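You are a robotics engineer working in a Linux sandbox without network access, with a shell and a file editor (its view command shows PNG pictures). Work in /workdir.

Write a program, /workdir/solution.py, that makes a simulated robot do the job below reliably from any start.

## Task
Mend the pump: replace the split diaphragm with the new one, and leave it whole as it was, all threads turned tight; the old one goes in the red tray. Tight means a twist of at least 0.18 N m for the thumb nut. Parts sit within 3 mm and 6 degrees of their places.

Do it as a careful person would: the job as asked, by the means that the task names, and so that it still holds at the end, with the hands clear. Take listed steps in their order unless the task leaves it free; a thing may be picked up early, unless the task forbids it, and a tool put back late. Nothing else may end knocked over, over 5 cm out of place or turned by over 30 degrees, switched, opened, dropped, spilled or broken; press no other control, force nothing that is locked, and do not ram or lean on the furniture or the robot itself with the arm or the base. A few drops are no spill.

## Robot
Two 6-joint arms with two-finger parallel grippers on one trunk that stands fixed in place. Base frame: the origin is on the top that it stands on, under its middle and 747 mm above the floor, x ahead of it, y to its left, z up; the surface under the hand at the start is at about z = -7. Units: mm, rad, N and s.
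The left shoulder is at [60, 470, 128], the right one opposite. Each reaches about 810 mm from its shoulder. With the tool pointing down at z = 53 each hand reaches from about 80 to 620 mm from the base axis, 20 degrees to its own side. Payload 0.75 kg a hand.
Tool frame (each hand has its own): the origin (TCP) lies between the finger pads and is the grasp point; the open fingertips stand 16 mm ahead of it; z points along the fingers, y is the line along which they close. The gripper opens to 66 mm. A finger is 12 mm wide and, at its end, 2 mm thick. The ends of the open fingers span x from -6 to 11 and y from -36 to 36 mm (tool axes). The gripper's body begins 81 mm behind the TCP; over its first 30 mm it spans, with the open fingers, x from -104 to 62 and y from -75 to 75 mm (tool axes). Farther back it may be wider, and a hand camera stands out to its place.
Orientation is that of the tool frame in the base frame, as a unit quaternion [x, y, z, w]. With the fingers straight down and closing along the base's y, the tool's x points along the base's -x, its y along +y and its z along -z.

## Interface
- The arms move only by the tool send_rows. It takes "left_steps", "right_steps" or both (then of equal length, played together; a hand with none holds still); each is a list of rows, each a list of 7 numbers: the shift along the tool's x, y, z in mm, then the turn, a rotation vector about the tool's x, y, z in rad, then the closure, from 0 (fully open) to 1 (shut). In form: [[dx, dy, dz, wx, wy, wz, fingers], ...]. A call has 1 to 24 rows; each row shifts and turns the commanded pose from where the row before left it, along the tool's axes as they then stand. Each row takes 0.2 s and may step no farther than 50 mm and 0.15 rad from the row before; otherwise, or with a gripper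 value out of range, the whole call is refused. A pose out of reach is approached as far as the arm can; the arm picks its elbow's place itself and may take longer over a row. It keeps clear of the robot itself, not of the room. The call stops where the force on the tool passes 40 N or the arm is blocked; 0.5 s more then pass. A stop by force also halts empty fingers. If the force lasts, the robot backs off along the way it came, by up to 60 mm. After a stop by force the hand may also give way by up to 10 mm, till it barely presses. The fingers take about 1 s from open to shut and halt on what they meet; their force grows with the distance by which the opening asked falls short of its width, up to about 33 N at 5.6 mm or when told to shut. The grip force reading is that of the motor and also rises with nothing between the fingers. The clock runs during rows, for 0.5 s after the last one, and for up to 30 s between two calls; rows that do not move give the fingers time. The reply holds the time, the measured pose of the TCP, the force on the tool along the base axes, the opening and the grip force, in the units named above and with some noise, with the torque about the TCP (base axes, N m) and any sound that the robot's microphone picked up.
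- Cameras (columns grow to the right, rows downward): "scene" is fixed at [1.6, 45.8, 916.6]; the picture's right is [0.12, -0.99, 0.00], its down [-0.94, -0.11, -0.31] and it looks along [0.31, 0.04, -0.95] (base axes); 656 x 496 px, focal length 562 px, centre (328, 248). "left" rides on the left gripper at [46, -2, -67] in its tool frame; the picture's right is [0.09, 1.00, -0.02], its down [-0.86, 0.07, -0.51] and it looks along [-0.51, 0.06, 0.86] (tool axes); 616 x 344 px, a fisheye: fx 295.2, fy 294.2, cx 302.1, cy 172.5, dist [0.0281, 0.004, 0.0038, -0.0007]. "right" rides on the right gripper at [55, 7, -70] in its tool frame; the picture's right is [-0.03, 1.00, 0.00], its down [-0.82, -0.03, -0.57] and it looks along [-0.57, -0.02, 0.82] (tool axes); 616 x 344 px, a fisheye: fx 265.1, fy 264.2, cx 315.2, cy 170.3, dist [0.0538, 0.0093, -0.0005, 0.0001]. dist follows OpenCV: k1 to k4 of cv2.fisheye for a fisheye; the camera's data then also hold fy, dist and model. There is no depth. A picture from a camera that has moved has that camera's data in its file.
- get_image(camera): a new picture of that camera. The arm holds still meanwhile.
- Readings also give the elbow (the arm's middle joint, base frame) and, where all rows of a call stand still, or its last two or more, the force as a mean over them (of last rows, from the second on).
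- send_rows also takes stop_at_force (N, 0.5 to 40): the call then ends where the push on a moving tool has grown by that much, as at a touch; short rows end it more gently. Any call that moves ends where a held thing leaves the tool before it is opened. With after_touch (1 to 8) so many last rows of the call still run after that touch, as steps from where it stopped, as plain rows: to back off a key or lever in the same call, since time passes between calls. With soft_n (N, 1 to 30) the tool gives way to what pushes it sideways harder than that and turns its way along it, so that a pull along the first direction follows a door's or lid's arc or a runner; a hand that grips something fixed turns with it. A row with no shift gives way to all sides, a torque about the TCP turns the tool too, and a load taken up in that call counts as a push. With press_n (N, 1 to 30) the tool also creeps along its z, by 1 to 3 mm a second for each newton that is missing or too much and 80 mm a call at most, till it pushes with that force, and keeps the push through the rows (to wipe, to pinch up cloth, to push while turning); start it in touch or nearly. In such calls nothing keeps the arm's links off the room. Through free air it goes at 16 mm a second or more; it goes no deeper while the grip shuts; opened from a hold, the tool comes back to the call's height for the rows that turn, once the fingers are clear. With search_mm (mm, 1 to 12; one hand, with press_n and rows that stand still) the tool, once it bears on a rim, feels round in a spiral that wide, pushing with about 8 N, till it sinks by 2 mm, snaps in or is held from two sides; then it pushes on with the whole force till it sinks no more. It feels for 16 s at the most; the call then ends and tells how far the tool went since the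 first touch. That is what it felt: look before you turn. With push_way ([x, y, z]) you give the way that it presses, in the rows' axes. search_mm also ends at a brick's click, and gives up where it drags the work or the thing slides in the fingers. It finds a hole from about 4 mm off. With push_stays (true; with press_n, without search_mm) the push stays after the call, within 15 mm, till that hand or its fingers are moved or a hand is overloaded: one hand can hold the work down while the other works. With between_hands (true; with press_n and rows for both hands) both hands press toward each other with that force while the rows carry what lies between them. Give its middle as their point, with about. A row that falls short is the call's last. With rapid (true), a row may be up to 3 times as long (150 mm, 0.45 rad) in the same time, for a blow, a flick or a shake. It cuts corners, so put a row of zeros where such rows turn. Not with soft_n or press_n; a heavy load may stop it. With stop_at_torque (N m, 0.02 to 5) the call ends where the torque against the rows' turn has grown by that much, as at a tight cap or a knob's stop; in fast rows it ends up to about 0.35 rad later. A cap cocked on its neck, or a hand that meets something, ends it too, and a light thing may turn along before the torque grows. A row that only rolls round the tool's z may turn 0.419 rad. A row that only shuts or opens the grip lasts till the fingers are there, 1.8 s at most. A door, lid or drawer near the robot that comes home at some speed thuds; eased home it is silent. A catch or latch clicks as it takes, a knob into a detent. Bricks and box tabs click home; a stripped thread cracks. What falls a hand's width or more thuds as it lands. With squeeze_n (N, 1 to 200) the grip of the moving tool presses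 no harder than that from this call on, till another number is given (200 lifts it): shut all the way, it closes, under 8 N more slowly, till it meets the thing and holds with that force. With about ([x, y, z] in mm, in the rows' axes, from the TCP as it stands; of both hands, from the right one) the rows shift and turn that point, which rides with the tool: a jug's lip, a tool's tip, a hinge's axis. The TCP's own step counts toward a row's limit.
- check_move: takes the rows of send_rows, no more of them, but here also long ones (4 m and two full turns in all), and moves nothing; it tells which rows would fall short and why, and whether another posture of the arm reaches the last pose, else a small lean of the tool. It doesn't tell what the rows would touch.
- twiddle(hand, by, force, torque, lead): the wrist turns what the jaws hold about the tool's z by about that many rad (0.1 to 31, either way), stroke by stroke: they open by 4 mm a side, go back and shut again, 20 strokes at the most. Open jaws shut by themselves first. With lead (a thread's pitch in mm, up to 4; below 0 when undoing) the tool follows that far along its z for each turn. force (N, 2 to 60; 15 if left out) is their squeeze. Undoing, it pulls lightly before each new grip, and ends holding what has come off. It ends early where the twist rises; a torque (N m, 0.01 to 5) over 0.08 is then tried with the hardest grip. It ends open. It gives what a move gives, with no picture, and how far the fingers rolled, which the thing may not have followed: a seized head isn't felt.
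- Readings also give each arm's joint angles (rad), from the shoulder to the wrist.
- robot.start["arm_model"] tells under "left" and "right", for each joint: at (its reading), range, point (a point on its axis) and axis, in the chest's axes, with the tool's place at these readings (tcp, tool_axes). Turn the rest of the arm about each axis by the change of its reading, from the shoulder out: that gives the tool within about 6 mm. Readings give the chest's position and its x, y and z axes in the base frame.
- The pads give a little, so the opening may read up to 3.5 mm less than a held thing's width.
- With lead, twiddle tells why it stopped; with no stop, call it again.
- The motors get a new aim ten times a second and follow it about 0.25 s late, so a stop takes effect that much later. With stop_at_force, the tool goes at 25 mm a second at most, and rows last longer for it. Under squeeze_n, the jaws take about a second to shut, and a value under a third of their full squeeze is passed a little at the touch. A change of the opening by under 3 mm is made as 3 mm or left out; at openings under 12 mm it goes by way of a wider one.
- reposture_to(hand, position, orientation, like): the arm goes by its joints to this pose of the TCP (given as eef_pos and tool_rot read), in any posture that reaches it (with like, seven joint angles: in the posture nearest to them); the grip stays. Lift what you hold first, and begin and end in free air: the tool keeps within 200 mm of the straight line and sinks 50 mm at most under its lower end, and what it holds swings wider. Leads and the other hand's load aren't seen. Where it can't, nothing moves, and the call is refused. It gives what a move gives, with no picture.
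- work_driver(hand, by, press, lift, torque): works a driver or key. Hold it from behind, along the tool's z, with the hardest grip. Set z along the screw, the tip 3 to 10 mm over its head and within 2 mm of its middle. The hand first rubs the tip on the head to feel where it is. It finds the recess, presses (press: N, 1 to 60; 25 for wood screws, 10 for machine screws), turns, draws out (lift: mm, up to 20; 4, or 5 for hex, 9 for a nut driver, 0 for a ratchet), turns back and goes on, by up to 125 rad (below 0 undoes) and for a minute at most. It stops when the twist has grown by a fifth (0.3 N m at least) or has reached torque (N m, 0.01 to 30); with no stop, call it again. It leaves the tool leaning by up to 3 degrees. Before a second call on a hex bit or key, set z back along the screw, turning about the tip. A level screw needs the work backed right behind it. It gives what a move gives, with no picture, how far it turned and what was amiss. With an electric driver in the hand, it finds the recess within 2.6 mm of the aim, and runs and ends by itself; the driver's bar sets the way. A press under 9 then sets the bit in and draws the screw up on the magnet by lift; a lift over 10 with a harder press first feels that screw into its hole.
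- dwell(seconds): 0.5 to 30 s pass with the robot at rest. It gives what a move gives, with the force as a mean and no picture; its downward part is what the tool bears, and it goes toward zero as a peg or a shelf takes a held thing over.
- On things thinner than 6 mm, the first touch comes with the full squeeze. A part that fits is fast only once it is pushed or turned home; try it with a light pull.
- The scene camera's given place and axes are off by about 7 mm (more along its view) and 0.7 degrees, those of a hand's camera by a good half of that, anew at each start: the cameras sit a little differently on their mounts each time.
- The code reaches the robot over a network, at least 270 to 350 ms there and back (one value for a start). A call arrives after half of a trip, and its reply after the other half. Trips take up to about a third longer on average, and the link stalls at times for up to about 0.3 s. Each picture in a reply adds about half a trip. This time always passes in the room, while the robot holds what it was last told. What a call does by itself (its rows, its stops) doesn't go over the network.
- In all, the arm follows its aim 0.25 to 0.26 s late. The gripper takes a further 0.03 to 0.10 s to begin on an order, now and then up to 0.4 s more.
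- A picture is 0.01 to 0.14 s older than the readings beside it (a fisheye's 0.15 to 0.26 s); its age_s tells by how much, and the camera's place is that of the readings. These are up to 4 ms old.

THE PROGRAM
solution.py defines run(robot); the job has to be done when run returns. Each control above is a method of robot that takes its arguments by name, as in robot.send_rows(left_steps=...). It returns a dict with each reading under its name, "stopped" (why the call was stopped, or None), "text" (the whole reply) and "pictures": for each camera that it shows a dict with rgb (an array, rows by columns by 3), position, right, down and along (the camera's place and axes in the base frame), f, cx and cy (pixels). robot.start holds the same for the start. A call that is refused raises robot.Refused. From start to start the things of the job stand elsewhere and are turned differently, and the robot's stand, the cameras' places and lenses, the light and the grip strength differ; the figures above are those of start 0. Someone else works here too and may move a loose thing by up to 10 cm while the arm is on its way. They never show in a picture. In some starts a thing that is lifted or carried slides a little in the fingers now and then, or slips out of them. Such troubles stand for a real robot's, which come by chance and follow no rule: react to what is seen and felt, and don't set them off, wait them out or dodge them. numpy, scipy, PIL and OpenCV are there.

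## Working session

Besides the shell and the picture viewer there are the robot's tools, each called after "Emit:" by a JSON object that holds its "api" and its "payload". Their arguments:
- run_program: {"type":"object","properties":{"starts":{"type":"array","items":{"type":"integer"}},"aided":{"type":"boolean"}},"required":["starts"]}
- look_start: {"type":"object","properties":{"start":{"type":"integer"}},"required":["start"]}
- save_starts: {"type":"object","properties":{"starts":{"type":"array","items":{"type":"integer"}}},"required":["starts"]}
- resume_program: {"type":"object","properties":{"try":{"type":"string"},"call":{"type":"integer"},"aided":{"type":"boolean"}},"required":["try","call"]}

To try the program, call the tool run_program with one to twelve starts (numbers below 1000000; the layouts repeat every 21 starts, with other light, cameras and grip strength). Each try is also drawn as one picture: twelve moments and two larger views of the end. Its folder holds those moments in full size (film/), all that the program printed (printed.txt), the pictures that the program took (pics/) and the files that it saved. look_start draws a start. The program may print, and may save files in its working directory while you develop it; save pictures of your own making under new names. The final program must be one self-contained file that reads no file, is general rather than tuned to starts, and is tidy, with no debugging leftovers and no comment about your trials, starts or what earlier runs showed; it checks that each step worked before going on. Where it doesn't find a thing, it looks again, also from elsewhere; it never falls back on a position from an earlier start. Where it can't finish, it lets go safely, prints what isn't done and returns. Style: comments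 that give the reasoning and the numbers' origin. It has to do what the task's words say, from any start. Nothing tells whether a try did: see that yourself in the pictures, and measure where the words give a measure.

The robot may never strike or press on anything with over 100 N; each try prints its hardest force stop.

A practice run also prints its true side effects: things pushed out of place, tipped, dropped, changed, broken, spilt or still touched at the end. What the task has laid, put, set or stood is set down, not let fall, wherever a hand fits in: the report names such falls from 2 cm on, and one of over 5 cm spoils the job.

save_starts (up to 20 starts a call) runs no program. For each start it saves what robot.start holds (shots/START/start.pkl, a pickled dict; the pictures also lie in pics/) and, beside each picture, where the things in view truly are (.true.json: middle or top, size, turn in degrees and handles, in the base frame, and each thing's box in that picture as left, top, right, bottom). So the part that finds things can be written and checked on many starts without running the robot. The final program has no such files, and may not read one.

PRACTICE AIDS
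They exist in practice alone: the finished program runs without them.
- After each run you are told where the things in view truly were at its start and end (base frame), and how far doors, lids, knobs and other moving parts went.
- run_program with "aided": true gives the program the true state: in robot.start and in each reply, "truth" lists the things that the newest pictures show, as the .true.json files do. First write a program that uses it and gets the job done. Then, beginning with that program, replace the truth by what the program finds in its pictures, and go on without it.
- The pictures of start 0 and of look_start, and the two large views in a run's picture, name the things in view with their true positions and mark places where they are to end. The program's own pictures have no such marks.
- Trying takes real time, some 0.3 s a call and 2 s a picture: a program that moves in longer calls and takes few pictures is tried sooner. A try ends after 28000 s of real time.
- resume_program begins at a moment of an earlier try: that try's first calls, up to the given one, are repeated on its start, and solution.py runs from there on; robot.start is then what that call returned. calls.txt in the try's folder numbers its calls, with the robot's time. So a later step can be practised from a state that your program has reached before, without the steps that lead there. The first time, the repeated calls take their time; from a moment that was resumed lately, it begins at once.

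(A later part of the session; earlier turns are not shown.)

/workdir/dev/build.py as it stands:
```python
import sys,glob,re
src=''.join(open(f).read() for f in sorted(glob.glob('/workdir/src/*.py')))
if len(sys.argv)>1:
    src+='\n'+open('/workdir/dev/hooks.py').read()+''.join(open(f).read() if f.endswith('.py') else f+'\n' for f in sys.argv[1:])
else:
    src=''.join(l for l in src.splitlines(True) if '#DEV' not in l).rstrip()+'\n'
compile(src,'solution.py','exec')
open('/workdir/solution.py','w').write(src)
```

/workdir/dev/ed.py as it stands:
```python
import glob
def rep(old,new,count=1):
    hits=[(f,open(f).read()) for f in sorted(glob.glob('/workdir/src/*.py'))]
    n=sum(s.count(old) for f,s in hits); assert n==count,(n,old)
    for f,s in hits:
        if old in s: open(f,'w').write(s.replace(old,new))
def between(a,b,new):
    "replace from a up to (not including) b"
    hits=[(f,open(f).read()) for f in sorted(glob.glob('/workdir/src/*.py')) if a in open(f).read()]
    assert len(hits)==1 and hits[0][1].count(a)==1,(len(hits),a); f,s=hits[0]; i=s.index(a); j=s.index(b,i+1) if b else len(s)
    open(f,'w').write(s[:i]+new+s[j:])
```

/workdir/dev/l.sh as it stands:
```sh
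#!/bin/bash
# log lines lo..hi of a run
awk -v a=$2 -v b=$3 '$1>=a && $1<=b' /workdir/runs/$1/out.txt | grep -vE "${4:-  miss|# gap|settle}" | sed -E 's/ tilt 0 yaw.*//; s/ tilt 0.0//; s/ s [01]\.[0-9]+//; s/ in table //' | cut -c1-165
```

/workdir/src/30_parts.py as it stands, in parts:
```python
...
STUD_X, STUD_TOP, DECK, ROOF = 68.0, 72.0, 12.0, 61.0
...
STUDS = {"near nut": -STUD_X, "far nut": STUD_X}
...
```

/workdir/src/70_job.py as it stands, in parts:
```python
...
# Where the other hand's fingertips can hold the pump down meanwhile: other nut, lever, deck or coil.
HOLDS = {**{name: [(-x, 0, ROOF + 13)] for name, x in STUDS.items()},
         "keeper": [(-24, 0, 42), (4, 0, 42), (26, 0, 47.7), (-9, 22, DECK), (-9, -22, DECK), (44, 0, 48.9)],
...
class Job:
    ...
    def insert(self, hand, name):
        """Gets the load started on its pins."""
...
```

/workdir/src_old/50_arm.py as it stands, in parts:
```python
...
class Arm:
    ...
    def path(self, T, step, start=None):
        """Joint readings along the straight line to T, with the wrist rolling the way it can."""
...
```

```bash
cd /workdir && dev/l.sh 041_start0 598 9999 | grep -vE "see (cover)|open<" | head -150; cat runs/041_start0/printed.txt
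```

```text
599 1276.4s r move<lift 7 [ 204.4 -153.8   25.5] F [ 0.9  4.4 -4.5] Mz 0.01 w 21.8  
600 1278.0s r move<draw_clear 4 [ 204.3 -155.2   36.9] F [ 0.5 -1.8 -5.8] Mz -0.05 w 21.8  
601    see far nut 0.98 |u| 0.6 at [ 204.2 -154.9   17.6] yaw 75.3 tilt 0.9 in right [-0.4 -0.1 19.3] | err [1.3 1.2 0.8] tilt 1 yaw 119.0
602 1284.4s r go<insert 24 [222.2 -31.7  91.7] F [ -4.  -11.1  -1.4] Mz 0.0 w 21.8  
603 1285.7s r go<insert 2 [222.2 -31.8  91.7] F [-3.  -7.  -1.9] Mz -0.04 w 21.8  
604    see far nut 1.00 |u| 0.3 at [221.9 -32.   72.6] yaw -137.6 tilt 0.3 in right [-0.4 -0.1 19.2] | err [1.  1.  1.7] tilt 1 yaw -94.0
604    see near nut 0.92 |u| 0.5 at [195.5  92.9  52.1] yaw -77.7 in pump [-68.1  -0.4  61.2] | err [0.5 0.9 2.2]
605 1287.8s r move<insert 3 [223.7 -31.4  88.5] F [0.3 4.  2.9] Mz -0.02 w 21.8  
606 1290.4s r home_in<line_up 8 [223.9 -32.2  83.9] F [-1.7 -7.6 -1.4] Mz -0.01 w 21.8  
607 1293.0s r home_in<line_up 8 [224.4 -32.   84.5] F [-0.7 -2.2  0.6] Mz 0.02 w 21.8  
608    see far nut 1.00 |u| 0.4 at [224.6 -32.3  65.3] yaw -137.6 tilt 0.2 in right [-0.4 -0.1 19.2] | err [0.6 0.7 1.4]
608    see near nut 0.95 |u| 1.1 at [195.5  92.8  52.2] yaw -77.6 in pump [-68.2  -0.3  61.3] | err [0.5 0.8 2.4]
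609 1296.0s r home_in<line_up 8 [224.7 -31.9  83.6] F [1.3 4.1 2.4] Mz -0.01 w 21.8  
610 1298.5s r home_in<line_up 8 [224.4 -31.5  83.5] F [1.9 2.3 1.4] Mz 0.05 w 21.8  
611 1300.9s r home_in<line_up 8 [223.5 -32.4  84.4] F [-0.4 -1.7  0.4] Mz 0.02 w 21.8  
612    see far nut 0.95 |u| 0.1 at [223.2 -32.9  65.2] yaw -137.6 in right [-0.4 -0.1 19.2] | err [0.2 1.1 1.3]
612    see near nut 0.85 |u| 1.0 at [195.5  92.8  52.3] yaw -77.6 in pump [-68.2  -0.3  61.4] | err [0.5 0.8 2.4]
613 1304.0s r home_in<line_up 8 [223.7 -31.1  83.1] F [0.6 2.2 2.3] Mz 0.02 w 21.8  
614 1306.5s r home_in<line_up 8 [223.1 -32.2  85.3] F [-0.7 -2.3  1.5] Mz -0.01 w 21.8  
615 1309.0s r home_in<line_up 8 [224.2 -31.1  83.8] F [-0.8 -0.6  0.8] Mz 0.03 w 21.8  
616    see far nut 0.98 |u| 0.1 at [224.  -31.5  64.4] yaw -137.7 tilt 0.2 in right [-0.4 -0.1 19.2] | err [1.  0.5 1.6]
616    see near nut 0.91 |u| 0.9 at [195.5  92.8  52.3] yaw -77.5 in pump [-68.3  -0.3  61.4] | err [0.5 0.8 2.4]
617 1312.0s r home_in<line_up 8 [225.2 -32.   83.4] F [ 0.8 -0.2  0.6] Mz 0.03 w 21.8  
618 1314.4s r home_in<line_up 8 [224.1 -32.1  84. ] F [0.7 1.4 1. ] Mz 0.0 w 21.8  
619    see far nut 1.00 |u| 0.2 at [223.7 -32.4  64.7] yaw -137.3 in right [-0.4 -0.1 19.2] | err [0.7 0.6 1.9]
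619    see near nut 0.87 |u| 0.3 at [195.5  92.8  52.3] yaw -77.5 in pump [-68.3  -0.3  61.4] | err [0.5 0.8 2.4]
619 # probe (0, 0) [68.4  0.3 74.7]
620 1316.9s r sink<insert 5 [223.2 -31.7  77.9] F [-0.5 -3.4 -0.4] Mz -0.02 w 21.8  
620 # sunk [67.7 -0.7 -3.7]
622 1319.7s r roll<spin 1 [223.2 -31.5  77.8] F [0.6 3.4 2. ] Mz -0.03 w 39.7  
623    see near nut 0.86 |u| 0.3 at [195.4  92.5  52.3] yaw -77.5 in pump [-68.3  -0.3  61.4] | err [0.4 0.5 2.4]
623    see far nut 0.92 |u| 1.4 at [223.2 -31.8  58.2] yaw -77.4 in pump [67.7  0.  67.7] | err [1.2 1.2 1.4]
627 1331.2s r roll<spin 23 [222.5 -34.   75.3] F [ 2.2  5.6 -0.1] Mz 0.0 w 21.8  
627 # spin 5.49 None
629 1336.2s r roll<spin 14 [223.  -33.9  75.4] F [ 2.7  6.9 -1.8] Mz 0.0 w 40.0  
630    see near nut 0.89 |u| 0.8 at [195.2  91.4  52.2] yaw -77.3 in pump [-68.2  -0.3  61.4] | err [0.2 0.4 2.4]
630    see far nut 0.96 |u| 1.5 at [222.8 -32.9  57.7] yaw -77.5 in pump [67.7 -0.  67.2] | err [0.8 1.1 1.8]
632 1346.6s r roll<spin 23 [222.  -33.6  75.4] F [0.7 0.3 0. ] Mz 0.03 w 22.1  
632 # spin 10.98 None
634 1351.8s r roll<spin 14 [222.5 -33.6  75.2] F [ 1.9  3.9 -1.6] Mz 0.03 w 39.0  
635    see near nut 0.82 |u| 0.5 at [195.   90.7  52.2] yaw -77.5 in pump [-68.2  -0.3  61.3] | err [0.  0.7 2.4]
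635    see far nut 0.96 |u| 1.6 at [222.3 -33.6  56.9] yaw -77.6 in pump [67.7 -0.  66.4] | err [1.3 1.4 2.1]
637 1362.3s r roll<spin 23 [221.5 -33.6  75.1] F [1.5 4.1 0. ] Mz -0.01 w 21.8  
637 # spin 16.47 None
639 1367.5s r roll<spin 14 [221.8 -33.8  75.2] F [ 1.3  2.9 -2. ] Mz 0.01 w 39.7  
640    see near nut 0.83 |u| 0.7 at [195.   89.8  52.2] yaw -77.7 in pump [-68.2  -0.3  61.3] | err [-0.   0.8  2.3]
640    see far nut 0.89 |u| 1.4 at [222.  -34.5  55.8] yaw -77.8 in pump [67.7 -0.  65.2] | err [1.  0.5 2. ]
643 1381.1s r roll<spin 23 [220.4 -34.5  73.2] F [-0.1  2.4  0. ] Mz 0.09 w 22.4  
643 # spin 21.96 None
645 1386.3s r roll<spin 14 [220.7 -34.7  73.3] F [ 1.   5.9 -0.7] Mz -0.01 w 39.4  
646    see near nut 0.88 |u| 0.3 at [194.8  89.6  52.2] yaw -77.8 in pump [-68.2  -0.3  61.3] | err [-0.2  0.6  2.3]
646    see far nut 0.88 |u| 1.8 at [220.5 -35.   55.2] yaw -78.3 in pump [67.7 -0.1 64.5] | err [0.5 1.  2.3]
648 1397.2s r roll<spin 23 [220.3 -34.5  73.3] F [ 0.7  4.9 -0.6] Mz -0.01 w 21.8  
648 # spin 27.44 None
650 1402.3s r roll<spin 14 [220.7 -34.6  73.3] F [ 3.1  8.1 -0.9] Mz 0.03 w 39.7  
651    see near nut 0.81 |u| 0.4 at [195.   89.3  52.1] yaw -78.4 in pump [-68.1  -0.3  61.3] | err [0.  0.3 2.3]
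651    see far nut 0.89 |u| 1.3 at [220.5 -35.4  54.2] yaw -78.5 in pump [67.8 -0.  63.5] | err [1.5 1.6 2.3]
654 1415.9s r roll<spin 23 [219.  -36.4  71.3] F [ 0.1  3.1 -0.8] Mz 0.08 w 22.4  
654 # spin 32.93 None
656 1421.0s r roll<spin 14 [219.4 -36.1  72.1] F [ 1.2  3.  -2.7] Mz 0.01 w 39.4  
657    see near nut 0.86 |u| 0.7 at [194.7  88.4  52.1] yaw -78.4 in pump [-68.1  -0.3  61.3] | err [0.7 0.4 2.2]
657    see far nut 0.96 |u| 1.5 at [219.4 -36.4  53.8] yaw -78.8 in pump [67.8 -0.  63.1] | err [1.4 0.6 1.9]
659 1432.4s r roll<spin 23 [219.3 -35.8  72. ] F [ 1.6  3.5 -0.1] Mz 0.01 w 21.8  
659 # spin 38.41 None
661 1437.7s r roll<spin 14 [219.5 -35.8  72. ] F [ 3.   8.8 -0.6] Mz -0.01 w 39.7  
662    see near nut 0.88 |u| 0.2 at [194.6  88.2  52.1] yaw -78.9 in pump [-68.1  -0.3  61.3] | err [0.6 0.2 2.2]
662    see far nut 0.95 |u| 1.0 at [219.4 -36.7  52.5] yaw -78.8 in pump [67.8  0.  61.7] | err [0.4 1.3 1.6]
665 1449.0s r roll<spin 23 [217.2 -37.   70. ] F [-2.  -5.5  0.6] Mz -0.17 w 22.4 stopped in row 18 (right hand): the torque grew by the amount asked; the commanded 
665 # spin 42.51 stopped in row 18 (right hand): the torque grew by the amount asked; the commanded pose is now the measured one
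667 1453.2s r move<back_off 7 [216.8 -37.6 114.7] F [ 1.1  3.9 -2.7] Mz 0.01 w 39.4  
667 ## STEP 18 tighten the near nut t 1453.2 cpu 3
667 # team near nut left 13.27 31.66 0.0 0.55 [63.9  0.  69.5]
667 # team near nut left 13.27 31.66 0.0 0.55 [63.9 -0.  69.5]
669 1461.2s r go<reach_for 17 [254.  -63.8 142.8] F [ 4.7  7.2 -0.7] Mz 0.07 w 0.0  
670    see near nut nan |u| 2.3 at [194.7  88.2  52.1] yaw -78.9 in pump [-68.   -0.3  61.3] | err [-4.3  0.2  2.2]
670    see far nut 0.87 |u| 1.2 at [217.6 -37.7  52.1] yaw -79.4 in pump [68.  -0.1 61.3] | err [0.6 0.3 2.2]
671 1464.0s r move<reach_for 7 [232.9 -49.3 102.9] F [2.4 3.8 2.9] Mz 0.16 w 0.0  
672    see near nut nan |u| 0.0 at [198.4  88.5  52.2] yaw -81.4 in pump [-68.   -0.3  61.3] | err [-0.6  0.5  2.3]
672    see far nut 0.79 |u| 0.7 at [217.7 -37.9  52.5] yaw -81.4 in pump [68.  -0.3 61.6] | err [0.7 0.1 2.6]
673 1466.7s r move<reach_for 6 [225.3 -40.8  84. ] F [1.1 1.8 1.4] Mz 0.16 w 0.0  
675 1470.0s r move<hold_for 5 [224.7 -40.2  80.8] F [-1.9 -3.8  4.1] Mz -0.03 w 0.0  
676 1471.8s r press<hold_for 5 [224.7 -40.2  80.4] F [ 3.9  3.8 21.5] Mz 0.2 w 0.0  
678 1478.8s l go<reach_for 24 [315.5 219.3 156.6] F [-6.5  6.8 -0.9] Mz 0.05 w 39.7  
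679 1481.7s l go<reach_for 10 [200.8  91.3 132.2] F [-2.5  6.6 -2. ] Mz -0.02 w 39.7  
680    see near nut 0.76 |u| 0.5 at [198.7  89.1  52.2] yaw -81.5 in pump [-68.   -0.3  61.3] | err [-0.3  1.1  2.3]
680    see far nut 0.91 |u| 1.4 at [216.9 -37.   52.1] yaw -81.8 in pump [67.7 -0.3 61.1] | err [-0.1  1.   2.2]
681 1484.3s l move<reach_for 6 [198.8  90.6  90.7] F [-0.5 -1.1  1.5] Mz 0.02 w 39.7  
682    see near nut 0.97 |u| 0.8 at [198.8  89.   52.1] yaw -81.8 in pump [-68.2  -0.4  61.1] | err [-0.2  1.   2.2]
682    see far nut 0.92 |u| 0.4 at [217.  -37.2  51.9] yaw -81.8 in pump [67.5 -0.3 60.9] | err [0.  0.8 2. ]
683 1487.0s l move<reach_for 6 [199.4  89.4  69.7] F [ 0.3 -2.8  2.5] Mz 0.0 w 39.7  
686 1491.5s l roll<tighten 3 [199.   89.3  70.1] F [ 1.4 -4.1  0.6] Mz 0.28 w 21.8  
687 1493.0s l roll<tighten 3 [199.   89.3  70.1] F [ 1.6 -6.4  0. ] Mz 0.36 w 21.8  
689 1496.9s l move<back_off 7 [198.8  88.8 113.2] F [-0.1  0.5 -4.3] Mz 0.0 w 39.7  
690 1498.8s r press<back_off 5 [224.2 -40.   80.7] F [-2.6 -2.6 -1.6] Mz -0.15 w 0.0  
691 1501.2s r move<back_off 8 [247.6 -62.1 129.9] F [ 0.1  2.4 -3.7] Mz -0.14 w 0.0  
691 # tight 0.36
691 ## STEP 19 tighten the far nut t 1501.2 cpu 5
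691 # team far nut right 13.34 26.48 0.0 0.55 [-63.9  -0.   69.5]
691 # team far nut right 13.34 26.48 0.0 0.55 [-63.9  -0.   69.5]
692 1508.1s r go<rest 21 [ 267.8 -580.4  220.7] F [ 4.2 -2.  -1. ] Mz 0.02 w 0.0  
694 1514.5s l go<reach_for 19 [167.2 119.3 152. ] F [ 2.2 -1.1 -2. ] Mz -0.06 w 0.0  
695    see near nut 0.93 |u| 0.5 at [198.7  90.   51.9] yaw -81.8 in pump [-68.3  -0.5  61. ] | err [-0.3  2.   2.1]
695    see far nut nan |u| 0.5 at [216.9 -36.3  51.8] yaw -81.8 in pump [67.5 -0.3 60.8] | err [-0.1  1.7  1.9]
696 1517.3s l move<reach_for 7 [184.3 103.  104.4] F [-1.9  7.1 -2.1] Mz 0.08 w 0.0  
697    see near nut 0.94 |u| 0.6 at [198.5  89.8  51.8] yaw -81.8 in pump [-68.4  -0.5  60.9] | err [-0.5  1.8  1.9]
697    see far nut nan |u| 0.6 at [216.9 -36.5  51.7] yaw -81.8 in pump [67.5 -0.3 60.8] | err [-0.1  1.5  1.9]
698 1520.1s l move<reach_for 7 [192.4  91.8  82.6] F [-0.7  5.5 -1.8] Mz -0.14 w 0.0  
699 1522.0s l move<hold_for 5 [192.8  92.2  79.8] F [ 0.4 -0.8  3.5] Mz -0.01 w 0.0  
700 1523.8s l press<hold_for 5 [192.2  95.   78.8] F [-0.3 -6.  20.2] Mz -0.22 w 0.0  
702 1530.7s r go<reach_for 21 [219.8 -39.9 134.5] F [-1.5 -3.5  1. ] Mz 0.0 w 39.0  
703    see near nut 0.85 |u| 1.3 at [198.8  91.7  51.7] yaw -82.0 in pump [-68.4  -0.5  60.8] | err [-0.2  0.7  1.8] tilt 2 yaw 89.0
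703    see far nut 0.59 |u| 1.8 at [216.9 -34.7  51.7] yaw -82.0 in pump [67.5 -0.3 60.8] | err [ 0.9  0.3 -3.2] tilt 2 yaw -5.0
704 1533.4s r move<reach_for 6 [217.9 -34.5  89. ] F [ 0.1 -0.6  2.4] Mz -0.01 w 39.0  
705    see near nut 0.91 |u| 0.6 at [199.   91.9  51.7] yaw -81.7 in pump [-68.4  -0.5  60.8] | err [0.  0.9 1.8] tilt 2 yaw 89.0
705    see far nut 0.33 |u| 1.1 at [217.6 -34.4  51.7] yaw -81.7 in pump [67.5 -0.3 60.8] | err [ 0.6  0.6 -3.2] tilt 2 yaw -5.0
705    see near nut 0.91 |u| 0.2 at [199.2  92.2  51.7] yaw -81.9 in pump [-68.4  -0.5  60.8] | err [0.2 1.2 1.8] tilt 2 yaw 89.0
705    see far nut 0.43 |u| 1.8 at [217.5 -34.2  51.7] yaw -81.9 in pump [67.5 -0.3 60.8] | err [ 0.5  0.8 -3.1] tilt 2 yaw -5.0
705 # search 0.22 [224.   32.3] -97.68
705    see near nut 0.16 |u| 3.2 at [232.1  96.1  51.7] yaw -97.7 in pump [-68.4  -0.5  60.8] | err [33.1  5.1  1.8] tilt 2 yaw 89.0
705    see far nut 0.33 |u| 1.5 at [215.2 -30.5  51.7] yaw -97.7 in pump [67.5 -0.3 60.8] | err [-1.8  4.5 -3.1] tilt 2 yaw -5.0
706 1537.2s r move<reach_for 5 [219.7 -36.4  70. ] F [1.1 0.8 5.4] Mz -0.05 w 38.4  
712 1546.1s r roll<tighten 3 [217.  -34.8  69.8] F [ 0.1 -2.   0.6] Mz 0.27 w 21.8  
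713 1547.5s r roll<tighten 3 [216.7 -34.7  69.8] F [2.4 0.9 0.7] Mz 0.35 w 21.8  
715 1551.5s r move<back_off 7 [215.2 -33.9 113.7] F [-0.1 -3.5 -4. ] Mz 0.01 w 39.7  
716 1553.3s l press<back_off 5 [192.4  95.1  79.7] F [0.9 1.8 0.1] Mz -0.07 w 0.0  
717 1555.8s l move<back_off 8 [169.2 116.3 133.3] F [ 1.9 -1.  -3.2] Mz -0.12 w 0.0  
717 # tight 0.35
717 ## STEP 20 put the pump back t 1555.8 cpu 9
718 1561.4s l go<rest 24 [283.9 557.3 210.2] F [ 1.3 -0.1 -5.4] Mz 0.01 w 0.0  
719 1563.1s l go<rest 4 [261.2 582.4 217.3] F [ 1.8  0.3 -1.7] Mz -0.01 w 0.0  
720 1568.2s r go<rest 21 [ 261.  -581.9  223.2] F [ 5.4 -2.4  0.8] Mz -0.02 w 39.7  
720 ## END t 1568.2 cpu 9
resume 039_start0/ck_17.pkl 0.5
The pump is mended, both nuts are tight, and the old diaphragm is in the tray.
```

```bash
cd /workdir && python3 - <<'E'
import sys; sys.path.insert(0,'dev')
from ed import *
rep('''HOLDS = {**{name: [(-x, 0, ROOF + 13)] for name, x in STUDS.items()},''',
'''# A push farther out than 65 mm is beyond the pump's feet and tips it.
HOLDS = {**{name: [(-0.88 * x, 0, ROOF + 13), (-0.6 * x, 0, ROOF)] for name, x in STUDS.items()},''')
E
python3 dev/build.py "MAXFAIL=5"
```

```text
(no output)
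```

Emit:
{"api": "run_program", "payload": {"starts": [22,3,4,5,7,8], "aided": true}}

```text
start 22: the program ran to its end; ended at 1600 s after 763 calls; force stops 0; side effects: none; picture: runs/042_start22/film.png
truly, at the start (base frame, mm): air pump middle [193.0, 204.0, 32.0], turned -52.0 degrees; pump cover middle [197.0, 199.0, 33.0], turned -52.0 degrees; new diaphragm middle [204.0, 479.0, 8.0], turned 135.0 degrees; thumb nut middle [156.0, 252.0, 63.0], turned 58.0 degrees; thumb nut middle [238.0, 147.0, 65.0], turned 143.0 degrees; scrap top [213.0, -28.0, 1.0], turned 173.0 degrees; teal t-shirt middle [290.0, -323.0, 32.0], its own corners (two of the hem, then the upper outer ends) [[311.0, -385.0, -2.0], [267.0, -331.0, -2.0], [307.0, -218.0, -2.0], [331.0, -301.0, -2.0]], the middle of its top edge [313.0, -309.0, 74.0], 17% lying open; air pump leaflet middle [472.0, 240.0, 130.0], turned -103.0 degrees; spares board middle [309.0, 401.0, 1.0], turned -122.0 degrees; orange towel middle [356.0, 656.0, 18.0], its own corners [[263.0, 670.0, -2.0], [300.0, 578.0, -2.0], [364.0, 535.0, 0.0], [452.0, 724.0, -2.0]], 23% lying open; sponge filter leaflet middle [447.0, -890.0, 130.0], turned -93.0 degrees
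truly, at the end (base frame, mm): air pump middle [193.0, 205.0, 32.0], turned -53.0 degrees; pump cover middle [196.0, 200.0, 33.0], turned -53.0 degrees; thumb nut middle [157.0, 254.0, 63.0], turned 174.0 degrees; thumb nut middle [237.0, 147.0, 63.0], turned 66.0 degrees; split diaphragm middle [218.0, -37.0, 12.0], turned 172.0 degrees; scrap top [213.0, -28.0, 1.0], turned 173.0 degrees; orange towel middle [356.0, 656.0, 18.0], its own corners [[263.0, 670.0, -2.0], [300.0, 578.0, -2.0], [364.0, 535.0, 0.0], [452.0, 724.0, -2.0]], 23% lying open; spares board middle [309.0, 401.0, 1.0], turned -122.0 degrees; teal t-shirt middle [290.0, -323.0, 32.0], its own corners (two of the hem, then the upper outer ends) [[311.0, -385.0, -2.0], [267.0, -331.0, -2.0], [307.0, -218.0, -2.0], [331.0, -301.0, -2.0]], the middle of its top edge [313.0, -309.0, 74.0], 17% lying open; temple leaflet middle [243.0, -878.0, 130.0], turned -93.0 degrees; sponge filter leaflet middle [447.0, -890.0, 130.0], turned -93.0 degrees; air pump leaflet middle [472.0, 240.0, 130.0], turned -103.0 degrees
657 the pump has moved
The pump is mended, both nuts are tight, and the old diaphragm is in the tray.

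start 3: the program ran to its end; ended at 809 s after 380 calls; force stops 1, the hardest at 40 N; side effects: ap base is still touched; ap worn is still touched; picture: runs/042_start3/film.png
truly, at the start (base frame, mm): air pump middle [290.0, 70.0, 28.0], turned -164.0 degrees; pump cover middle [284.0, 69.0, 28.0], turned -164.0 degrees; new diaphragm middle [310.0, 224.0, 5.0], turned 176.0 degrees; thumb nut middle [346.0, 86.0, 58.0], turned -70.0 degrees; thumb nut middle [223.0, 51.0, 58.0], turned 131.0 degrees; scrap top [299.0, -142.0, -2.0], turned -5.0 degrees; air pump leaflet middle [522.0, -106.0, 127.0], turned -105.0 degrees; red tray middle [299.0, -142.0, 4.0], turned -5.0 degrees; spares board middle [503.0, 204.0, -2.0], turned 46.0 degrees; orange towel middle [509.0, 469.0, 15.0], its own corners [[420.0, 495.0, -5.0], [443.0, 399.0, -5.0], [501.0, 348.0, -3.0], [614.0, 523.0, -5.0]], 23% lying open
truly, at the end (base frame, mm): air pump middle [357.0, 154.0, 28.0], turned -121.0 degrees; magnet arm middle [395.0, 231.0, 8.0], turned -75.0 degrees; pump cover middle [235.0, 286.0, 17.0], turned 29.0 degrees; new diaphragm middle [310.0, 224.0, 5.0], turned 176.0 degrees; arm keeper middle [270.0, 151.0, 1.0], turned -62.0 degrees; thumb nut middle [206.0, 186.0, 0.0], turned 143.0 degrees; thumb nut middle [141.0, 155.0, 0.0], turned -5.0 degrees; split diaphragm middle [374.0, 168.0, 24.0], turned -108.0 degrees; scrap top [299.0, -142.0, -2.0], turned -5.0 degrees; spares board middle [503.0, 204.0, -2.0], turned 46.0 degrees; red tray middle [299.0, -142.0, 4.0], turned -5.0 degrees; air pump leaflet middle [522.0, -106.0, 127.0], turned -105.0 degrees; orange towel middle [509.0, 469.0, 15.0], its own corners [[420.0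, 495.0, -5.0], [443.0, 399.0, -5.0], [501.0, 348.0, -3.0], [614.0, 523.0, -5.0]], 23% lying open
293 the right arm was stopped: stopped in row 1 (left hand): the held thing left the tool; the commanded pose is now the measured one
294 the keeper slipped out of the fingers
329 the pump has moved
357 the fingers have missed the old diaphragm
380 the left arm was stopped: stopped in row 3 (left hand): the force on the tool passed its limit at 40 N (the readings are from after the stop); the commanded pose is now the measured one
halted

start 4: the program ran to its end; ended at 882 s after 427 calls; force stops 0; side effects: ap diaphragm is still touched; picture: runs/042_start4/film.png
truly, at the start (base frame, mm): air pump middle [333.0, 75.0, 33.0], turned -81.0 degrees; pump cover middle [334.0, 68.0, 34.0], turned -81.0 degrees; new diaphragm middle [366.0, 321.0, 14.0], turned 157.0 degrees; thumb nut middle [323.0, 139.0, 67.0], turned 104.0 degrees; thumb nut middle [345.0, -3.0, 69.0], turned -66.0 degrees; scrap top [386.0, -107.0, -1.0], turned -65.0 degrees; red tray middle [386.0, -107.0, 6.0], turned -65.0 degrees; air pump leaflet middle [522.0, 223.0, 128.0], turned -81.0 degrees; spares board middle [309.0, 310.0, 0.0], turned -64.0 degrees; teal t-shirt middle [446.0, -388.0, 31.0], its own corners (two of the hem, then the upper outer ends) [[482.0, -443.0, -3.0], [426.0, -402.0, -3.0], [437.0, -282.0, -3.0], [480.0, -357.0, -3.0]], the middle of its top edge [464.0, -369.0, 72.0], 17% lying open
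truly, at the end (base frame, mm): air pump middle [331.0, 71.0, 33.0], turned -85.0 degrees; magnet arm middle [194.0, 24.0, 3.0], turned -149.0 degrees; pump cover middle [177.0, 192.0, 21.0], turned -134.0 degrees; new diaphragm middle [371.0, 324.0, 12.0], turned 161.0 degrees; arm keeper middle [277.0, 87.0, 4.0], turned -60.0 degrees; thumb nut middle [198.0, 97.0, 3.0], turned -75.0 degrees; thumb nut middle [224.0, -44.0, 3.0], turned 178.0 degrees; split diaphragm middle [388.0, -103.0, 11.0], turned -105.0 degrees; scrap top [386.0, -107.0, -1.0], turned -65.0 degrees; spares board middle [309.0, 311.0, 0.0], turned -64.0 degrees; air pump leaflet middle [522.0, 223.0, 128.0], turned -81.0 degrees; orange towel middle [270.0, 577.0, 17.0], its own corners [[177.0, 568.0, -3.0], [235.0, 487.0, -4.0], [308.0, 462.0, -2.0], [346.0, 667.0, -4.0]], 23% lying open; teal t-shirt middle [446.0, -388.0, 31.0], its own corners (two of the hem, then the upper outer ends) [[482.0, -443.0, -3.0], [426.0, -402.0, -3.0], [437.0, -282.0, -3.0], [480.0, -357.0, -3.0]], the middle of its top edge [464.0, -369.0, 72.0], 17% lying open; red tray middle [386.0, -107.0, 6.0], turned -65.0 degrees
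317 the left arm was stopped: stopped in row 20 (left hand): the arm was blocked (hand on the other arm); the commanded pose is now the measured one
398 the left hand finds no clear way
400 the left hand finds no clear way
406 the new diaphragm is not where it was
427 the fingers have missed the new diaphragm
halted

start 5: the program ran to its end; ended at 1626 s after 818 calls; force stops 0; side effects: none; picture: runs/042_start5/film.png
truly, at the start (base frame, mm): air pump middle [341.0, 102.0, 32.0], turned -87.0 degrees; pump cover middle [341.0, 96.0, 32.0], turned -87.0 degrees; new diaphragm middle [243.0, 258.0, 18.0], turned -120.0 degrees; thumb nut middle [338.0, 159.0, 62.0], turned 1.0 degrees; thumb nut middle [345.0, 33.0, 61.0], turned -87.0 degrees; scrap top [310.0, -89.0, 2.0], turned -39.0 degrees; red tray middle [310.0, -89.0, 9.0], turned -39.0 degrees; air pump leaflet middle [547.0, 4.0, 131.0], turned -69.0 degrees; spares board middle [225.0, 289.0, 3.0], turned -95.0 degrees; teal t-shirt middle [487.0, -431.0, 33.0], its own corners (two of the hem, then the upper outer ends) [[523.0, -485.0, 0.0], [467.0, -445.0, 0.0], [477.0, -325.0, 0.0], [521.0, -400.0, -1.0]], the middle of its top edge [505.0, -412.0, 75.0], 17% lying open; orange towel middle [306.0, 533.0, 19.0], its own corners [[213.0, 524.0, -1.0], [271.0, 443.0, -1.0], [344.0, 418.0, 1.0], [382.0, 623.0, -1.0]], 23% lying open
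truly, at the end (base frame, mm): air pump middle [338.0, 99.0, 32.0], turned -88.0 degrees; pump cover middle [338.0, 92.0, 32.0], turned -88.0 degrees; thumb nut middle [337.0, 157.0, 61.0], turned -65.0 degrees; thumb nut middle [340.0, 30.0, 61.0], turned -84.0 degrees; split diaphragm middle [308.0, -92.0, 13.0], turned -84.0 degrees; scrap top [310.0, -89.0, 2.0], turned -39.0 degrees; orange towel middle [306.0, 533.0, 19.0], its own corners [[213.0, 524.0, -1.0], [271.0, 443.0, -1.0], [344.0, 418.0, 1.0], [382.0, 623.0, -1.0]], 23% lying open; teal t-shirt middle [487.0, -431.0, 33.0], its own corners (two of the hem, then the upper outer ends) [[523.0, -485.0, 0.0], [467.0, -445.0, 0.0], [477.0, -325.0, 0.0], [521.0, -400.0, -1.0]], the middle of its top edge [505.0, -412.0, 75.0], 17% lying open; spares board middle [224.0, 289.0, 3.0], turned -95.0 degrees
424 the new diaphragm has moved
620 the pump has moved
680 the pump has moved
The pump is mended, both nuts are tight, and the old diaphragm is in the tray.

start 7: the program ran to its end; ended at 775 s after 375 calls; force stops 1, the hardest at 40 N; side effects: ap worn is still touched; picture: runs/042_start7/film.png
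truly, at the start (base frame, mm): air pump middle [265.0, 68.0, 27.0], turned -103.0 degrees; pump cover middle [263.0, 62.0, 27.0], turned -103.0 degrees; new diaphragm middle [302.0, 238.0, 4.0], turned -36.0 degrees; thumb nut middle [278.0, 125.0, 57.0], turned -103.0 degrees; thumb nut middle [249.0, 0.0, 58.0], turned -40.0 degrees; scrap top [281.0, -104.0, -3.0], turned -86.0 degrees; air pump leaflet middle [467.0, -25.0, 126.0], turned -96.0 degrees; red tray middle [281.0, -104.0, 3.0], turned -86.0 degrees; spares board middle [204.0, 292.0, -3.0], turned -75.0 degrees; orange towel middle [306.0, 538.0, 14.0], its own corners [[213.0, 548.0, -6.0], [254.0, 458.0, -6.0], [321.0, 418.0, -4.0], [399.0, 612.0, -6.0]], 23% lying open; teal t-shirt middle [288.0, -443.0, 28.0], its own corners (two of the hem, then the upper outer ends) [[312.0, -503.0, -6.0], [266.0, -452.0, -6.0], [300.0, -337.0, -6.0], [328.0, -419.0, -6.0]], the middle of its top edge [310.0, -427.0, 70.0], 17% lying open
truly, at the end (base frame, mm): air pump middle [262.0, 61.0, 27.0], turned -103.0 degrees; magnet arm middle [115.0, 253.0, 0.0], turned 125.0 degrees; pump cover middle [97.0, 108.0, 16.0], turned -60.0 degrees; arm keeper middle [131.0, 223.0, 7.0], turned 130.0 degrees; thumb nut middle [157.0, 170.0, -1.0], turned 88.0 degrees; thumb nut middle [174.0, -94.0, -1.0], turned 179.0 degrees; split diaphragm middle [262.0, 64.0, 26.0], turned -85.0 degrees; scrap top [281.0, -104.0, -3.0], turned -86.0 degrees; red tray middle [281.0, -104.0, 3.0], turned -86.0 degrees; air pump leaflet middle [467.0, -25.0, 126.0], turned -96.0 degrees; teal t-shirt middle [288.0, -443.0, 28.0], its own corners (two of the hem, then the upper outer ends) [[312.0, -503.0, -6.0], [266.0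, -452.0, -6.0], [300.0, -337.0, -6.0], [328.0, -419.0, -6.0]], the middle of its top edge [310.0, -427.0, 70.0], 17% lying open; spares board middle [204.0, 292.0, -3.0], turned -75.0 degrees; temple leaflet middle [268.0, -999.0, 126.0], turned -91.0 degrees
301 the right arm was stopped: stopped in row 5 (right hand): the force on the tool passed its limit at 40 N (the readings are from after the stop); the commanded pose is now the measured one
346 the fingers have missed the lever
356 the fingers have missed the lever
366 the fingers have missed the lever
375 the fingers have missed the lever
halted

start 8: the program ran to its end; ended at 1832 s after 840 calls; force stops 0; side effects: none; picture: runs/042_start8/film.png
truly, at the start (base frame, mm): air pump middle [332.0, 339.0, 25.0], turned -95.0 degrees; pump cover middle [331.0, 333.0, 26.0], turned -95.0 degrees; new diaphragm middle [185.0, 330.0, 11.0], turned -173.0 degrees; thumb nut middle [337.0, 397.0, 55.0], turned -95.0 degrees; thumb nut middle [326.0, 270.0, 56.0], turned -163.0 degrees; scrap top [229.0, 9.0, -4.0], turned 56.0 degrees; teal t-shirt middle [251.0, -331.0, 27.0], its own corners (two of the hem, then the upper outer ends) [[273.0, -392.0, -7.0], [228.0, -339.0, -7.0], [268.0, -226.0, -7.0], [292.0, -309.0, -7.0]], the middle of its top edge [274.0, -316.0, 69.0], 17% lying open; spares board middle [211.0, 354.0, -4.0], turned -90.0 degrees; air pump leaflet middle [467.0, 138.0, 125.0], turned -96.0 degrees; orange towel middle [313.0, 648.0, 13.0], its own corners [[220.0, 662.0, -7.0], [257.0, 570.0, -7.0], [322.0, 527.0, -5.0], [409.0, 717.0, -7.0]], 23% lying open; sponge filter leaflet middle [411.0, -897.0, 125.0], turned -93.0 degrees
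truly, at the end (base frame, mm): air pump middle [327.0, 337.0, 25.0], turned -95.0 degrees; pump cover middle [326.0, 331.0, 26.0], turned -95.0 degrees; thumb nut middle [332.0, 395.0, 55.0], turned -101.0 degrees; thumb nut middle [321.0, 268.0, 55.0], turned -46.0 degrees; split diaphragm middle [227.0, 10.0, 6.0], turned -142.0 degrees; scrap top [229.0, 10.0, -4.0], turned 56.0 degrees; orange towel middle [313.0, 648.0, 13.0], its own corners [[220.0, 662.0, -7.0], [257.0, 570.0, -7.0], [322.0, 527.0, -5.0], [409.0, 717.0, -7.0]], 23% lying open; teal t-shirt middle [251.0, -331.0, 27.0], its own corners (two of the hem, then the upper outer ends) [[273.0, -392.0, -7.0], [228.0, -339.0, -7.0], [268.0, -226.0, -7.0], [292.0, -309.0, -7.0]], the middle of its top edge [274.0, -316.0, 69.0], 17% lying open; spares board middle [211.0, 354.0, -4.0], turned -90.0 degrees; temple leaflet middle [206.0, -886.0, 125.0], turned -93.0 degrees; sponge filter leaflet middle [411.0, -897.0, 125.0], turned -93.0 degrees
613 the pump has moved
665 the pump is not where it was
720 the pump is not where it was
The pump is mended, both nuts are tight, and the old diaphragm is in the tray.
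```

```bash
cd /workdir; dev/l.sh 042_start3 270 381 | cut -c1-150 | grep -vE "open<reach"
```

```text
271 585.7s r go<reach_for 24 [225.3  44.  209. ] F [ -2.3 -11.3  -4.1] Mz -0.08 w 0.0  
272 587.5s r go<reach_for 5 [226.1  42.3 108.7] F [-0.8  1.8  1.9] Mz 0.03 w 0.0  
273    see pump 0.77 |u| 0.6 at [275.4  87.4  -4.6] yaw -148.6 | err [0.2 2.3 0.9]
274 590.2s r move<reach_for 6 [241.4  59.8  70.8] F [-2.3 -5.  -0.1] Mz -0.08 w 0.0  
275    see pump 0.71 |u| 1.2 at [275.6  87.5  -4.7] yaw -148.7 | err [0.4 2.5 0.7]
276 592.8s r move<reach_for 6 [249.3  70.6  58.8] F [-2.4 -5.7  0.7] Mz -0.07 w 0.0  
277 594.6s r move<hold_for 5 [249.7  72.   58. ] F [0.3 3.6 5.3] Mz -0.04 w 0.0  
278 596.4s r press<hold_for 5 [250.1  69.8  55.5] F [ 2.9 13.6 17.4] Mz 0.1 w 0.0  ['heard: pop']
280 602.3s l go<reach_for 17 [334.2 126.  115.2] F [-7.3  8.2 -2.5] Mz 0.05 w 30.8  
281    see pump 0.81 |u| 0.5 at [276.2  87.2  -4.7] yaw -148.6 | err [1.1 2.1 0.7]
282 605.0s l move<reach_for 6 [322.7 116.5  70.9] F [-3.9  3.   0.8] Mz 0.06 w 30.8  
283    see pump 0.86 |u| 0.8 at [276.5  87.2  -4.7] yaw -148.6 | err [1.3 2.2 0.7]
284 607.5s l move<reach_for 6 [319.3 113.5  50.7] F [ 2.5 -1.6  2.3] Mz -0.09 w 30.8  
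287 612.0s l open<pinch 2 [319.1 112.5  52.2] F [ 2.  -2.3 -1.3] Mz 0.05 w 14.3  
288 614.2s l move<lift 7 [317.6 112.9  58.4] F [ 4.2 -6.1 -8.1] Mz 0.04 w 14.3  
289 616.6s l move<lift 8 [316.3 113.   60.7] F [  3.1  -7.2 -12. ] Mz 0.11 w 14.3  
290 619.5s l move<lift 10 [314.5 113.1  64.8] F [ -1.   -3.6 -14. ] Mz 0.14 w 14.3  
291 621.5s l move<draw_clear 6 [314.3 113.2  89.4] F [ 2.3 -3.  -4.4] Mz -0.04 w 11.9  ['heard: pop']
292    see keeper 0.43 |u| 2.0 at [307.9 109.9  72.2] yaw 31.6 tilt 2.3 in left [ 1.7 -0.  18.7] | err [ 42.1 -42.3  76.5] tilt 14 yaw -75.0
292    see keeper 0.63 |u| 1.2 at [309.8 110.9  72.3] yaw 31.4 tilt 6.4 in left [-0.4 -0.1 17.9] | err [ 43.4 -41.6  76.6] tilt 14 yaw -75.0
293 623.3s r press<back_off 5 [250.9  67.3  55. ] F [1.1 6.  0.7] Mz -0.08 w 0.0 stopped in row 1 (left hand): the held thing left the tool; the comma
293 # FAILED the right arm was stopped: stopped in row 1 (left hand): the held thing left the tool; the commanded pose is now the measured one
294 624.7s l move<draw_clear 3 [313.5 112.6  92.9] F [ 3.8 -3.6 -1.4] Mz -0.07 w 0.0  
294 # FAILED the keeper slipped out of the fingers
295 626.1s l open<free_hands 2 [314.2 113.4  92.8] F [ 3.  -2.6 -2.4] Mz -0.01 w 16.1  
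296 628.6s l move<back_off 8 [330.6 122.3 150.5] F [-4.1  2.5 -4. ] Mz 0.09 w 16.1  
297 631.0s r open<free_hands 2 [258.1  65.   56.8] F [3.6 2.4 5.6] Mz 0.04 w 15.4  
298 633.4s r move<back_off 8 [235.2  41.9 112.4] F [ 0.9  2.2 -2.4] Mz 0.08 w 16.1  
298 ## STEP 9 take the lever out t 633.4 cpu 41
299 639.0s r go<rest 24 [ 345.4 -519.6  222.2] F [ 9.1 -1.2  3.2] Mz 0.02 w 16.1  
300 640.9s r go<rest 5 [ 262.5 -582.1  222.5] F [ 4.3 -3.9  1.6] Mz 0.01 w 16.1  
302 648.0s l go<reach_for 24 [282.8  89.  124.4] F [  6.6 -10.6   1.4] Mz 0.01 w 31.1  
303 649.3s l go<reach_for 2 [282.9  89.1 124.2] F [ 4.4 -6.6 -0.1] Mz -0.04 w 31.1  
304    see pump 0.86 |u| 1.8 at [274.2  84.9  -4.7] yaw -147.5 | err [0.9 1.9 0.7]
305 652.1s l move<reach_for 7 [280.9  86.4  71.1] F [ 2.7 -1.9  2.6] Mz 0.0 w 31.1  
306    see pump 0.80 |u| 0.8 at [274.3  84.8  -4.8] yaw -147.4 | err [1.  1.9 0.7]
307 654.9s l move<reach_for 7 [279.3  88.1  46.7] F [-0.5  0.2  1.9] Mz -0.01 w 31.1  
309 657.9s l open<pinch 2 [279.   87.   46.4] F [-0.5 -0.9  1.7] Mz 0.01 w 14.3  
310 660.1s l move<lift 7 [278.7  87.5  61.2] F [-2.2  4.5 -4.8] Mz -0.02 w 14.3  
311 662.1s l move<draw_clear 6 [277.5  87.5  92. ] F [ 2.6 -3.2 -1.1] Mz 0.0 w 14.3  
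312    see lever 0.20 |u| 1.8 at [279.3  88.7  74.5] yaw -147.6 tilt 0.3 in left [ 2.2  0.  17.7] | err [ 2.4  3.4 -0.1] tilt 37 yaw -149.0
312    see lever 0.31 |u| 3.8 at [279.3  88.7  74.5] yaw -147.6 tilt 0.3 in left [ 2.2  0.  17.7] | err [ 2.4  3.4 -0.1] tilt 37 yaw -149.0
314 668.6s l go<set_down 21 [393.3 236.   53.4] F [-4.5  3.2  4.6] Mz -0.02 w 14.3  
315    see lever 0.39 |u| 3.7 at [393.  237.4  35.8] yaw -75.1 tilt 1.2 in left [ 2.2  0.  17.7] | err [ 0.7  1.7 -0.8] tilt 41 yaw -75.0
315    see lever 0.36 |u| 3.2 at [393.  237.4  35.8] yaw -75.1 tilt 1.2 in left [ 2.2  0.  17.7] | err [ 0.7  1.7 -0.8] tilt 41 yaw -75.0
316 671.5s l move<set_down 7 [395.4 230.8  26.2] F [ 5.4 -4.4 16.2] Mz 0.06 w 14.3  
317 673.4s l sink<touch_down 5 [395.3 230.5  23.6] F [ 0.  -1.   9.3] Mz 0.09 w 14.3  
318 675.2s l sink<touch_down 5 [395.4 230.1  21.3] F [ 1.2 -1.4 10.9] Mz 0.0 w 14.3  
319 677.1s l sink<touch_down 5 [395.5 229.7  19. ] F [-0.2 -0.9 10.9] Mz 0.01 w 14.3  
320 678.9s l sink<touch_down 5 [395.4 230.   17.6] F [-1.3  1.6 11.8] Mz 0.0 w 14.3  
321 680.7s l press<set_down 5 [395.4 230.   17.6] F [ 4.  -2.2  7.9] Mz 0.0 w 14.3  
322 683.0s l open<set_down 2 [397.  231.6  18. ] F [1.1 1.3 1.8] Mz 0.0 w 30.1  
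323 685.2s l move<back_off 7 [392.5 236.   53.5] F [-1.4  0.9 -4.2] Mz 0.02 w 30.4  
324    see lever 0.38 |u| 0.1 at [395.2 231.7  -4.8] yaw -75.5 | err [ 0.9  2.8 -7.3] tilt 12 yaw -76.0
324 ## STEP 10 take the old diaphragm out t 685.2 cpu 42
324 # team old diaphragm left 19.06 25.94 0.3 0.8 [41.4  0.  46.1]
324 # team old diaphragm left 19.06 25.94 0.3 0.8 [41.4  0.  46.1]
325 697.4s l go<rest 24 [256.8 584.3 216.9] F [ 2.   1.5 -2.8] Mz -0.02 w 30.4  
327 704.4s r go<reach_for 24 [242.3  -2.2  94.3] F [2.2 1.8 4. ] Mz 0.15 w 0.0  
328 705.6s r go<reach_for 2 [242.3  -2.6  92.8] F [-0.6 -1.8 -0.7] Mz -0.14 w 0.0  
329    see pump 0.09 |u| 3.0 at [274.3  84.8  -4.8] yaw -147.4 | err [-78.  -65.1   0.7]
329    see pump 0.10 |u| 1.4 at [274.3  84.8  -4.8] yaw -147.4 | err [-78.  -65.1   0.7]
329 # search 0.2 [352.3 148.8] -123.44
329    see pump 0.79 |u| 1.2 at [351.4 151.2  -4.9] yaw -120.5 | err [-2.8  3.1  0.5]
329 # FAILED the pump has moved
330 710.0s r open<free_hands 2 [242.1  -2.5  92.8] F [-0.9  0.8  0.8] Mz -0.14 w 16.1  
331 712.5s r move<back_off 8 [243.4 -44.8 135.9] F [ 2.6  3.2 -1.8] Mz -0.14 w 16.1  
331 # team old diaphragm left 19.02 27.12 0.3 0.8 [41.4  0.  46. ]
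331 # team old diaphragm left 19.02 27.12 0.3 0.8 [41.4  0.  46. ]
333 719.8s r go<reach_for 6 [352.8  53.6 100. ] F [-3.3 -4.4 -0.4] Mz 0.17 w 0.0  
334    see pump 0.70 |u| 2.5 at [352.5 151.   -5.3] yaw -120.7 | err [-1.6  2.8  0.2]
334    see pump 0.67 |u| 0.7 at [352.8 150.8  -5.1] yaw -120.5 | err [-1.3  2.6  0.4]
334 # search 0.27 [355.4 151.2] -120.51
334    see pump 0.68 |u| 0.8 at [353.1 150.8  -5.1] yaw -120.5 | err [-1.   2.6  0.4]
335 724.5s r move<reach_for 6 [343.3  87.5  67.6] F [-7.  -7.6 -0.6] Mz -0.16 w 0.0  
336    see pump 0.73 |u| 1.8 at [352.7 150.8  -5.5] yaw -120.7 | err [-1.4  2.7 -0.1]
337 727.0s r move<reach_for 6 [337.3 102.9  54.6] F [-7.2 -9.2  0.5] Mz -0.16 w 0.0  
341 733.3s r move<hold_for 5 [337.5 104.5  54.2] F [ 9.6 11.4  8.2] Mz 0.15 w 0.0  
342 735.1s r press<hold_for 5 [335.2 103.4  54.2] F [-0.6  0.5 23.2] Mz -0.2 w 0.0  
344 741.7s l go<reach_for 21 [350.5 188.  105.9] F [-5.6  4.8 -0.4] Mz -0.09 w 21.3  
345    see pump 0.69 |u| 1.2 at [354.3 151.4  -5.6] yaw -120.9 | err [ 0.2  2.2 -0.1]
345    see pump 0.70 |u| 0.5 at [354.3 151.3  -5.6] yaw -120.9 | err [ 0.2  2.2 -0.1]
346 746.2s l move<reach_for 6 [355.9 173.8  62.3] F [-2.2  2.9  0.7] Mz -0.03 w 21.3  
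347    see pump 0.71 |u| 0.9 at [354.5 151.4  -5.6] yaw -120.9 | err [ 0.4  2.3 -0.2]
348 748.7s l move<reach_for 6 [359.  166.9  43.5] F [-3.2  3.7  0.7] Mz 0.03 w 21.7  
357 761.8s l open<pinch 2 [352.7 161.7  36.5] F [ 0.9 -1.2  2.7] Mz -0.02 w 0.0  
357 # FAILED the fingers have missed the old diaphragm
358 763.2s l open<free_hands 2 [350.4 160.1  36.7] F [ 1.  -2.7  6. ] Mz -0.04 w 15.7  
359 765.6s l move<back_off 8 [338.6 173.8  83.5] F [-1.9  2.3 -5.4] Mz 0.03 w 16.1  
360 767.4s r press<back_off 5 [335.8 103.4  54.1] F [1.8 2.7 2.7] Mz 0.06 w 0.0  
361 769.9s r move<back_off 8 [349.5  62.3  93. ] F [7.1 8.  0.1] Mz 0.07 w 0.0  
361 # team old diaphragm left 19.01 27.11 0.3 0.8 [41.5  0.  46.1]
361 # team old diaphragm left 19.01 27.11 0.3 0.8 [41.5  0.  46.1]
362 778.6s l go<rest 21 [258.1 580.2 226.7] F [-2.2 -1.3 -5.5] Mz -0.01 w 16.1  
364 781.2s r go<reach_for 3 [356.3  55.5 119.9] F [-4.4 -4.6 -4.9] Mz -0.14 w 0.0  
365    see pump 0.72 |u| 1.1 at [353.2 150.9  -5.7] yaw -120.8 | err [-0.9  1.8 -0.2]
366 784.2s r move<reach_for 8 [344.2  88.1  73.4] F [-8.9 -9.2 -1.1] Mz -0.17 w 0.0  
367    see pump 0.75 |u| 0.8 at [353.2 151.   -5.8] yaw -120.7 | err [-0.9  1.8 -0.3]
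368 787.1s r move<reach_for 7 [337.9 101.6  54. ] F [ -7.5 -10.7   0.4] Mz -0.11 w 0.0  
370 790.3s r move<hold_for 5 [337.7 104.7  54. ] F [2.4 3.2 5.3] Mz 0.0 w 0.0  
371 792.1s r press<hold_for 5 [336.3 104.1  53.9] F [ 7.5 10.5 21.6] Mz -0.16 w 0.0  
373 799.4s l go<reach_for 21 [350.1 187.3 106.3] F [-5.2  5.2 -2.5] Mz 0.0 w 21.0  
374    see pump 0.78 |u| 0.8 at [354.4 151.3  -5.8] yaw -120.9 | err [ 0.3  2.2 -0.4]
375 802.0s l move<reach_for 6 [356.8 174.1  61.3] F [ 4.6 -3.5  1.9] Mz -0.08 w 21.0  
376    see pump 0.70 |u| 0.9 at [354.5 151.3  -5.9] yaw -120.9 | err [ 0.4  2.2 -0.4]
377 804.6s l move<reach_for 6 [358.4 168.2  43.4] F [-1.2  2.6  3.7] Mz 0.03 w 21.0  
380 # FAILED the left arm was stopped: stopped in row 3 (left hand): the force on the tool passed its limit at 40 N (the readings are from after the s
380 ## END t 809.2 cpu 63
```

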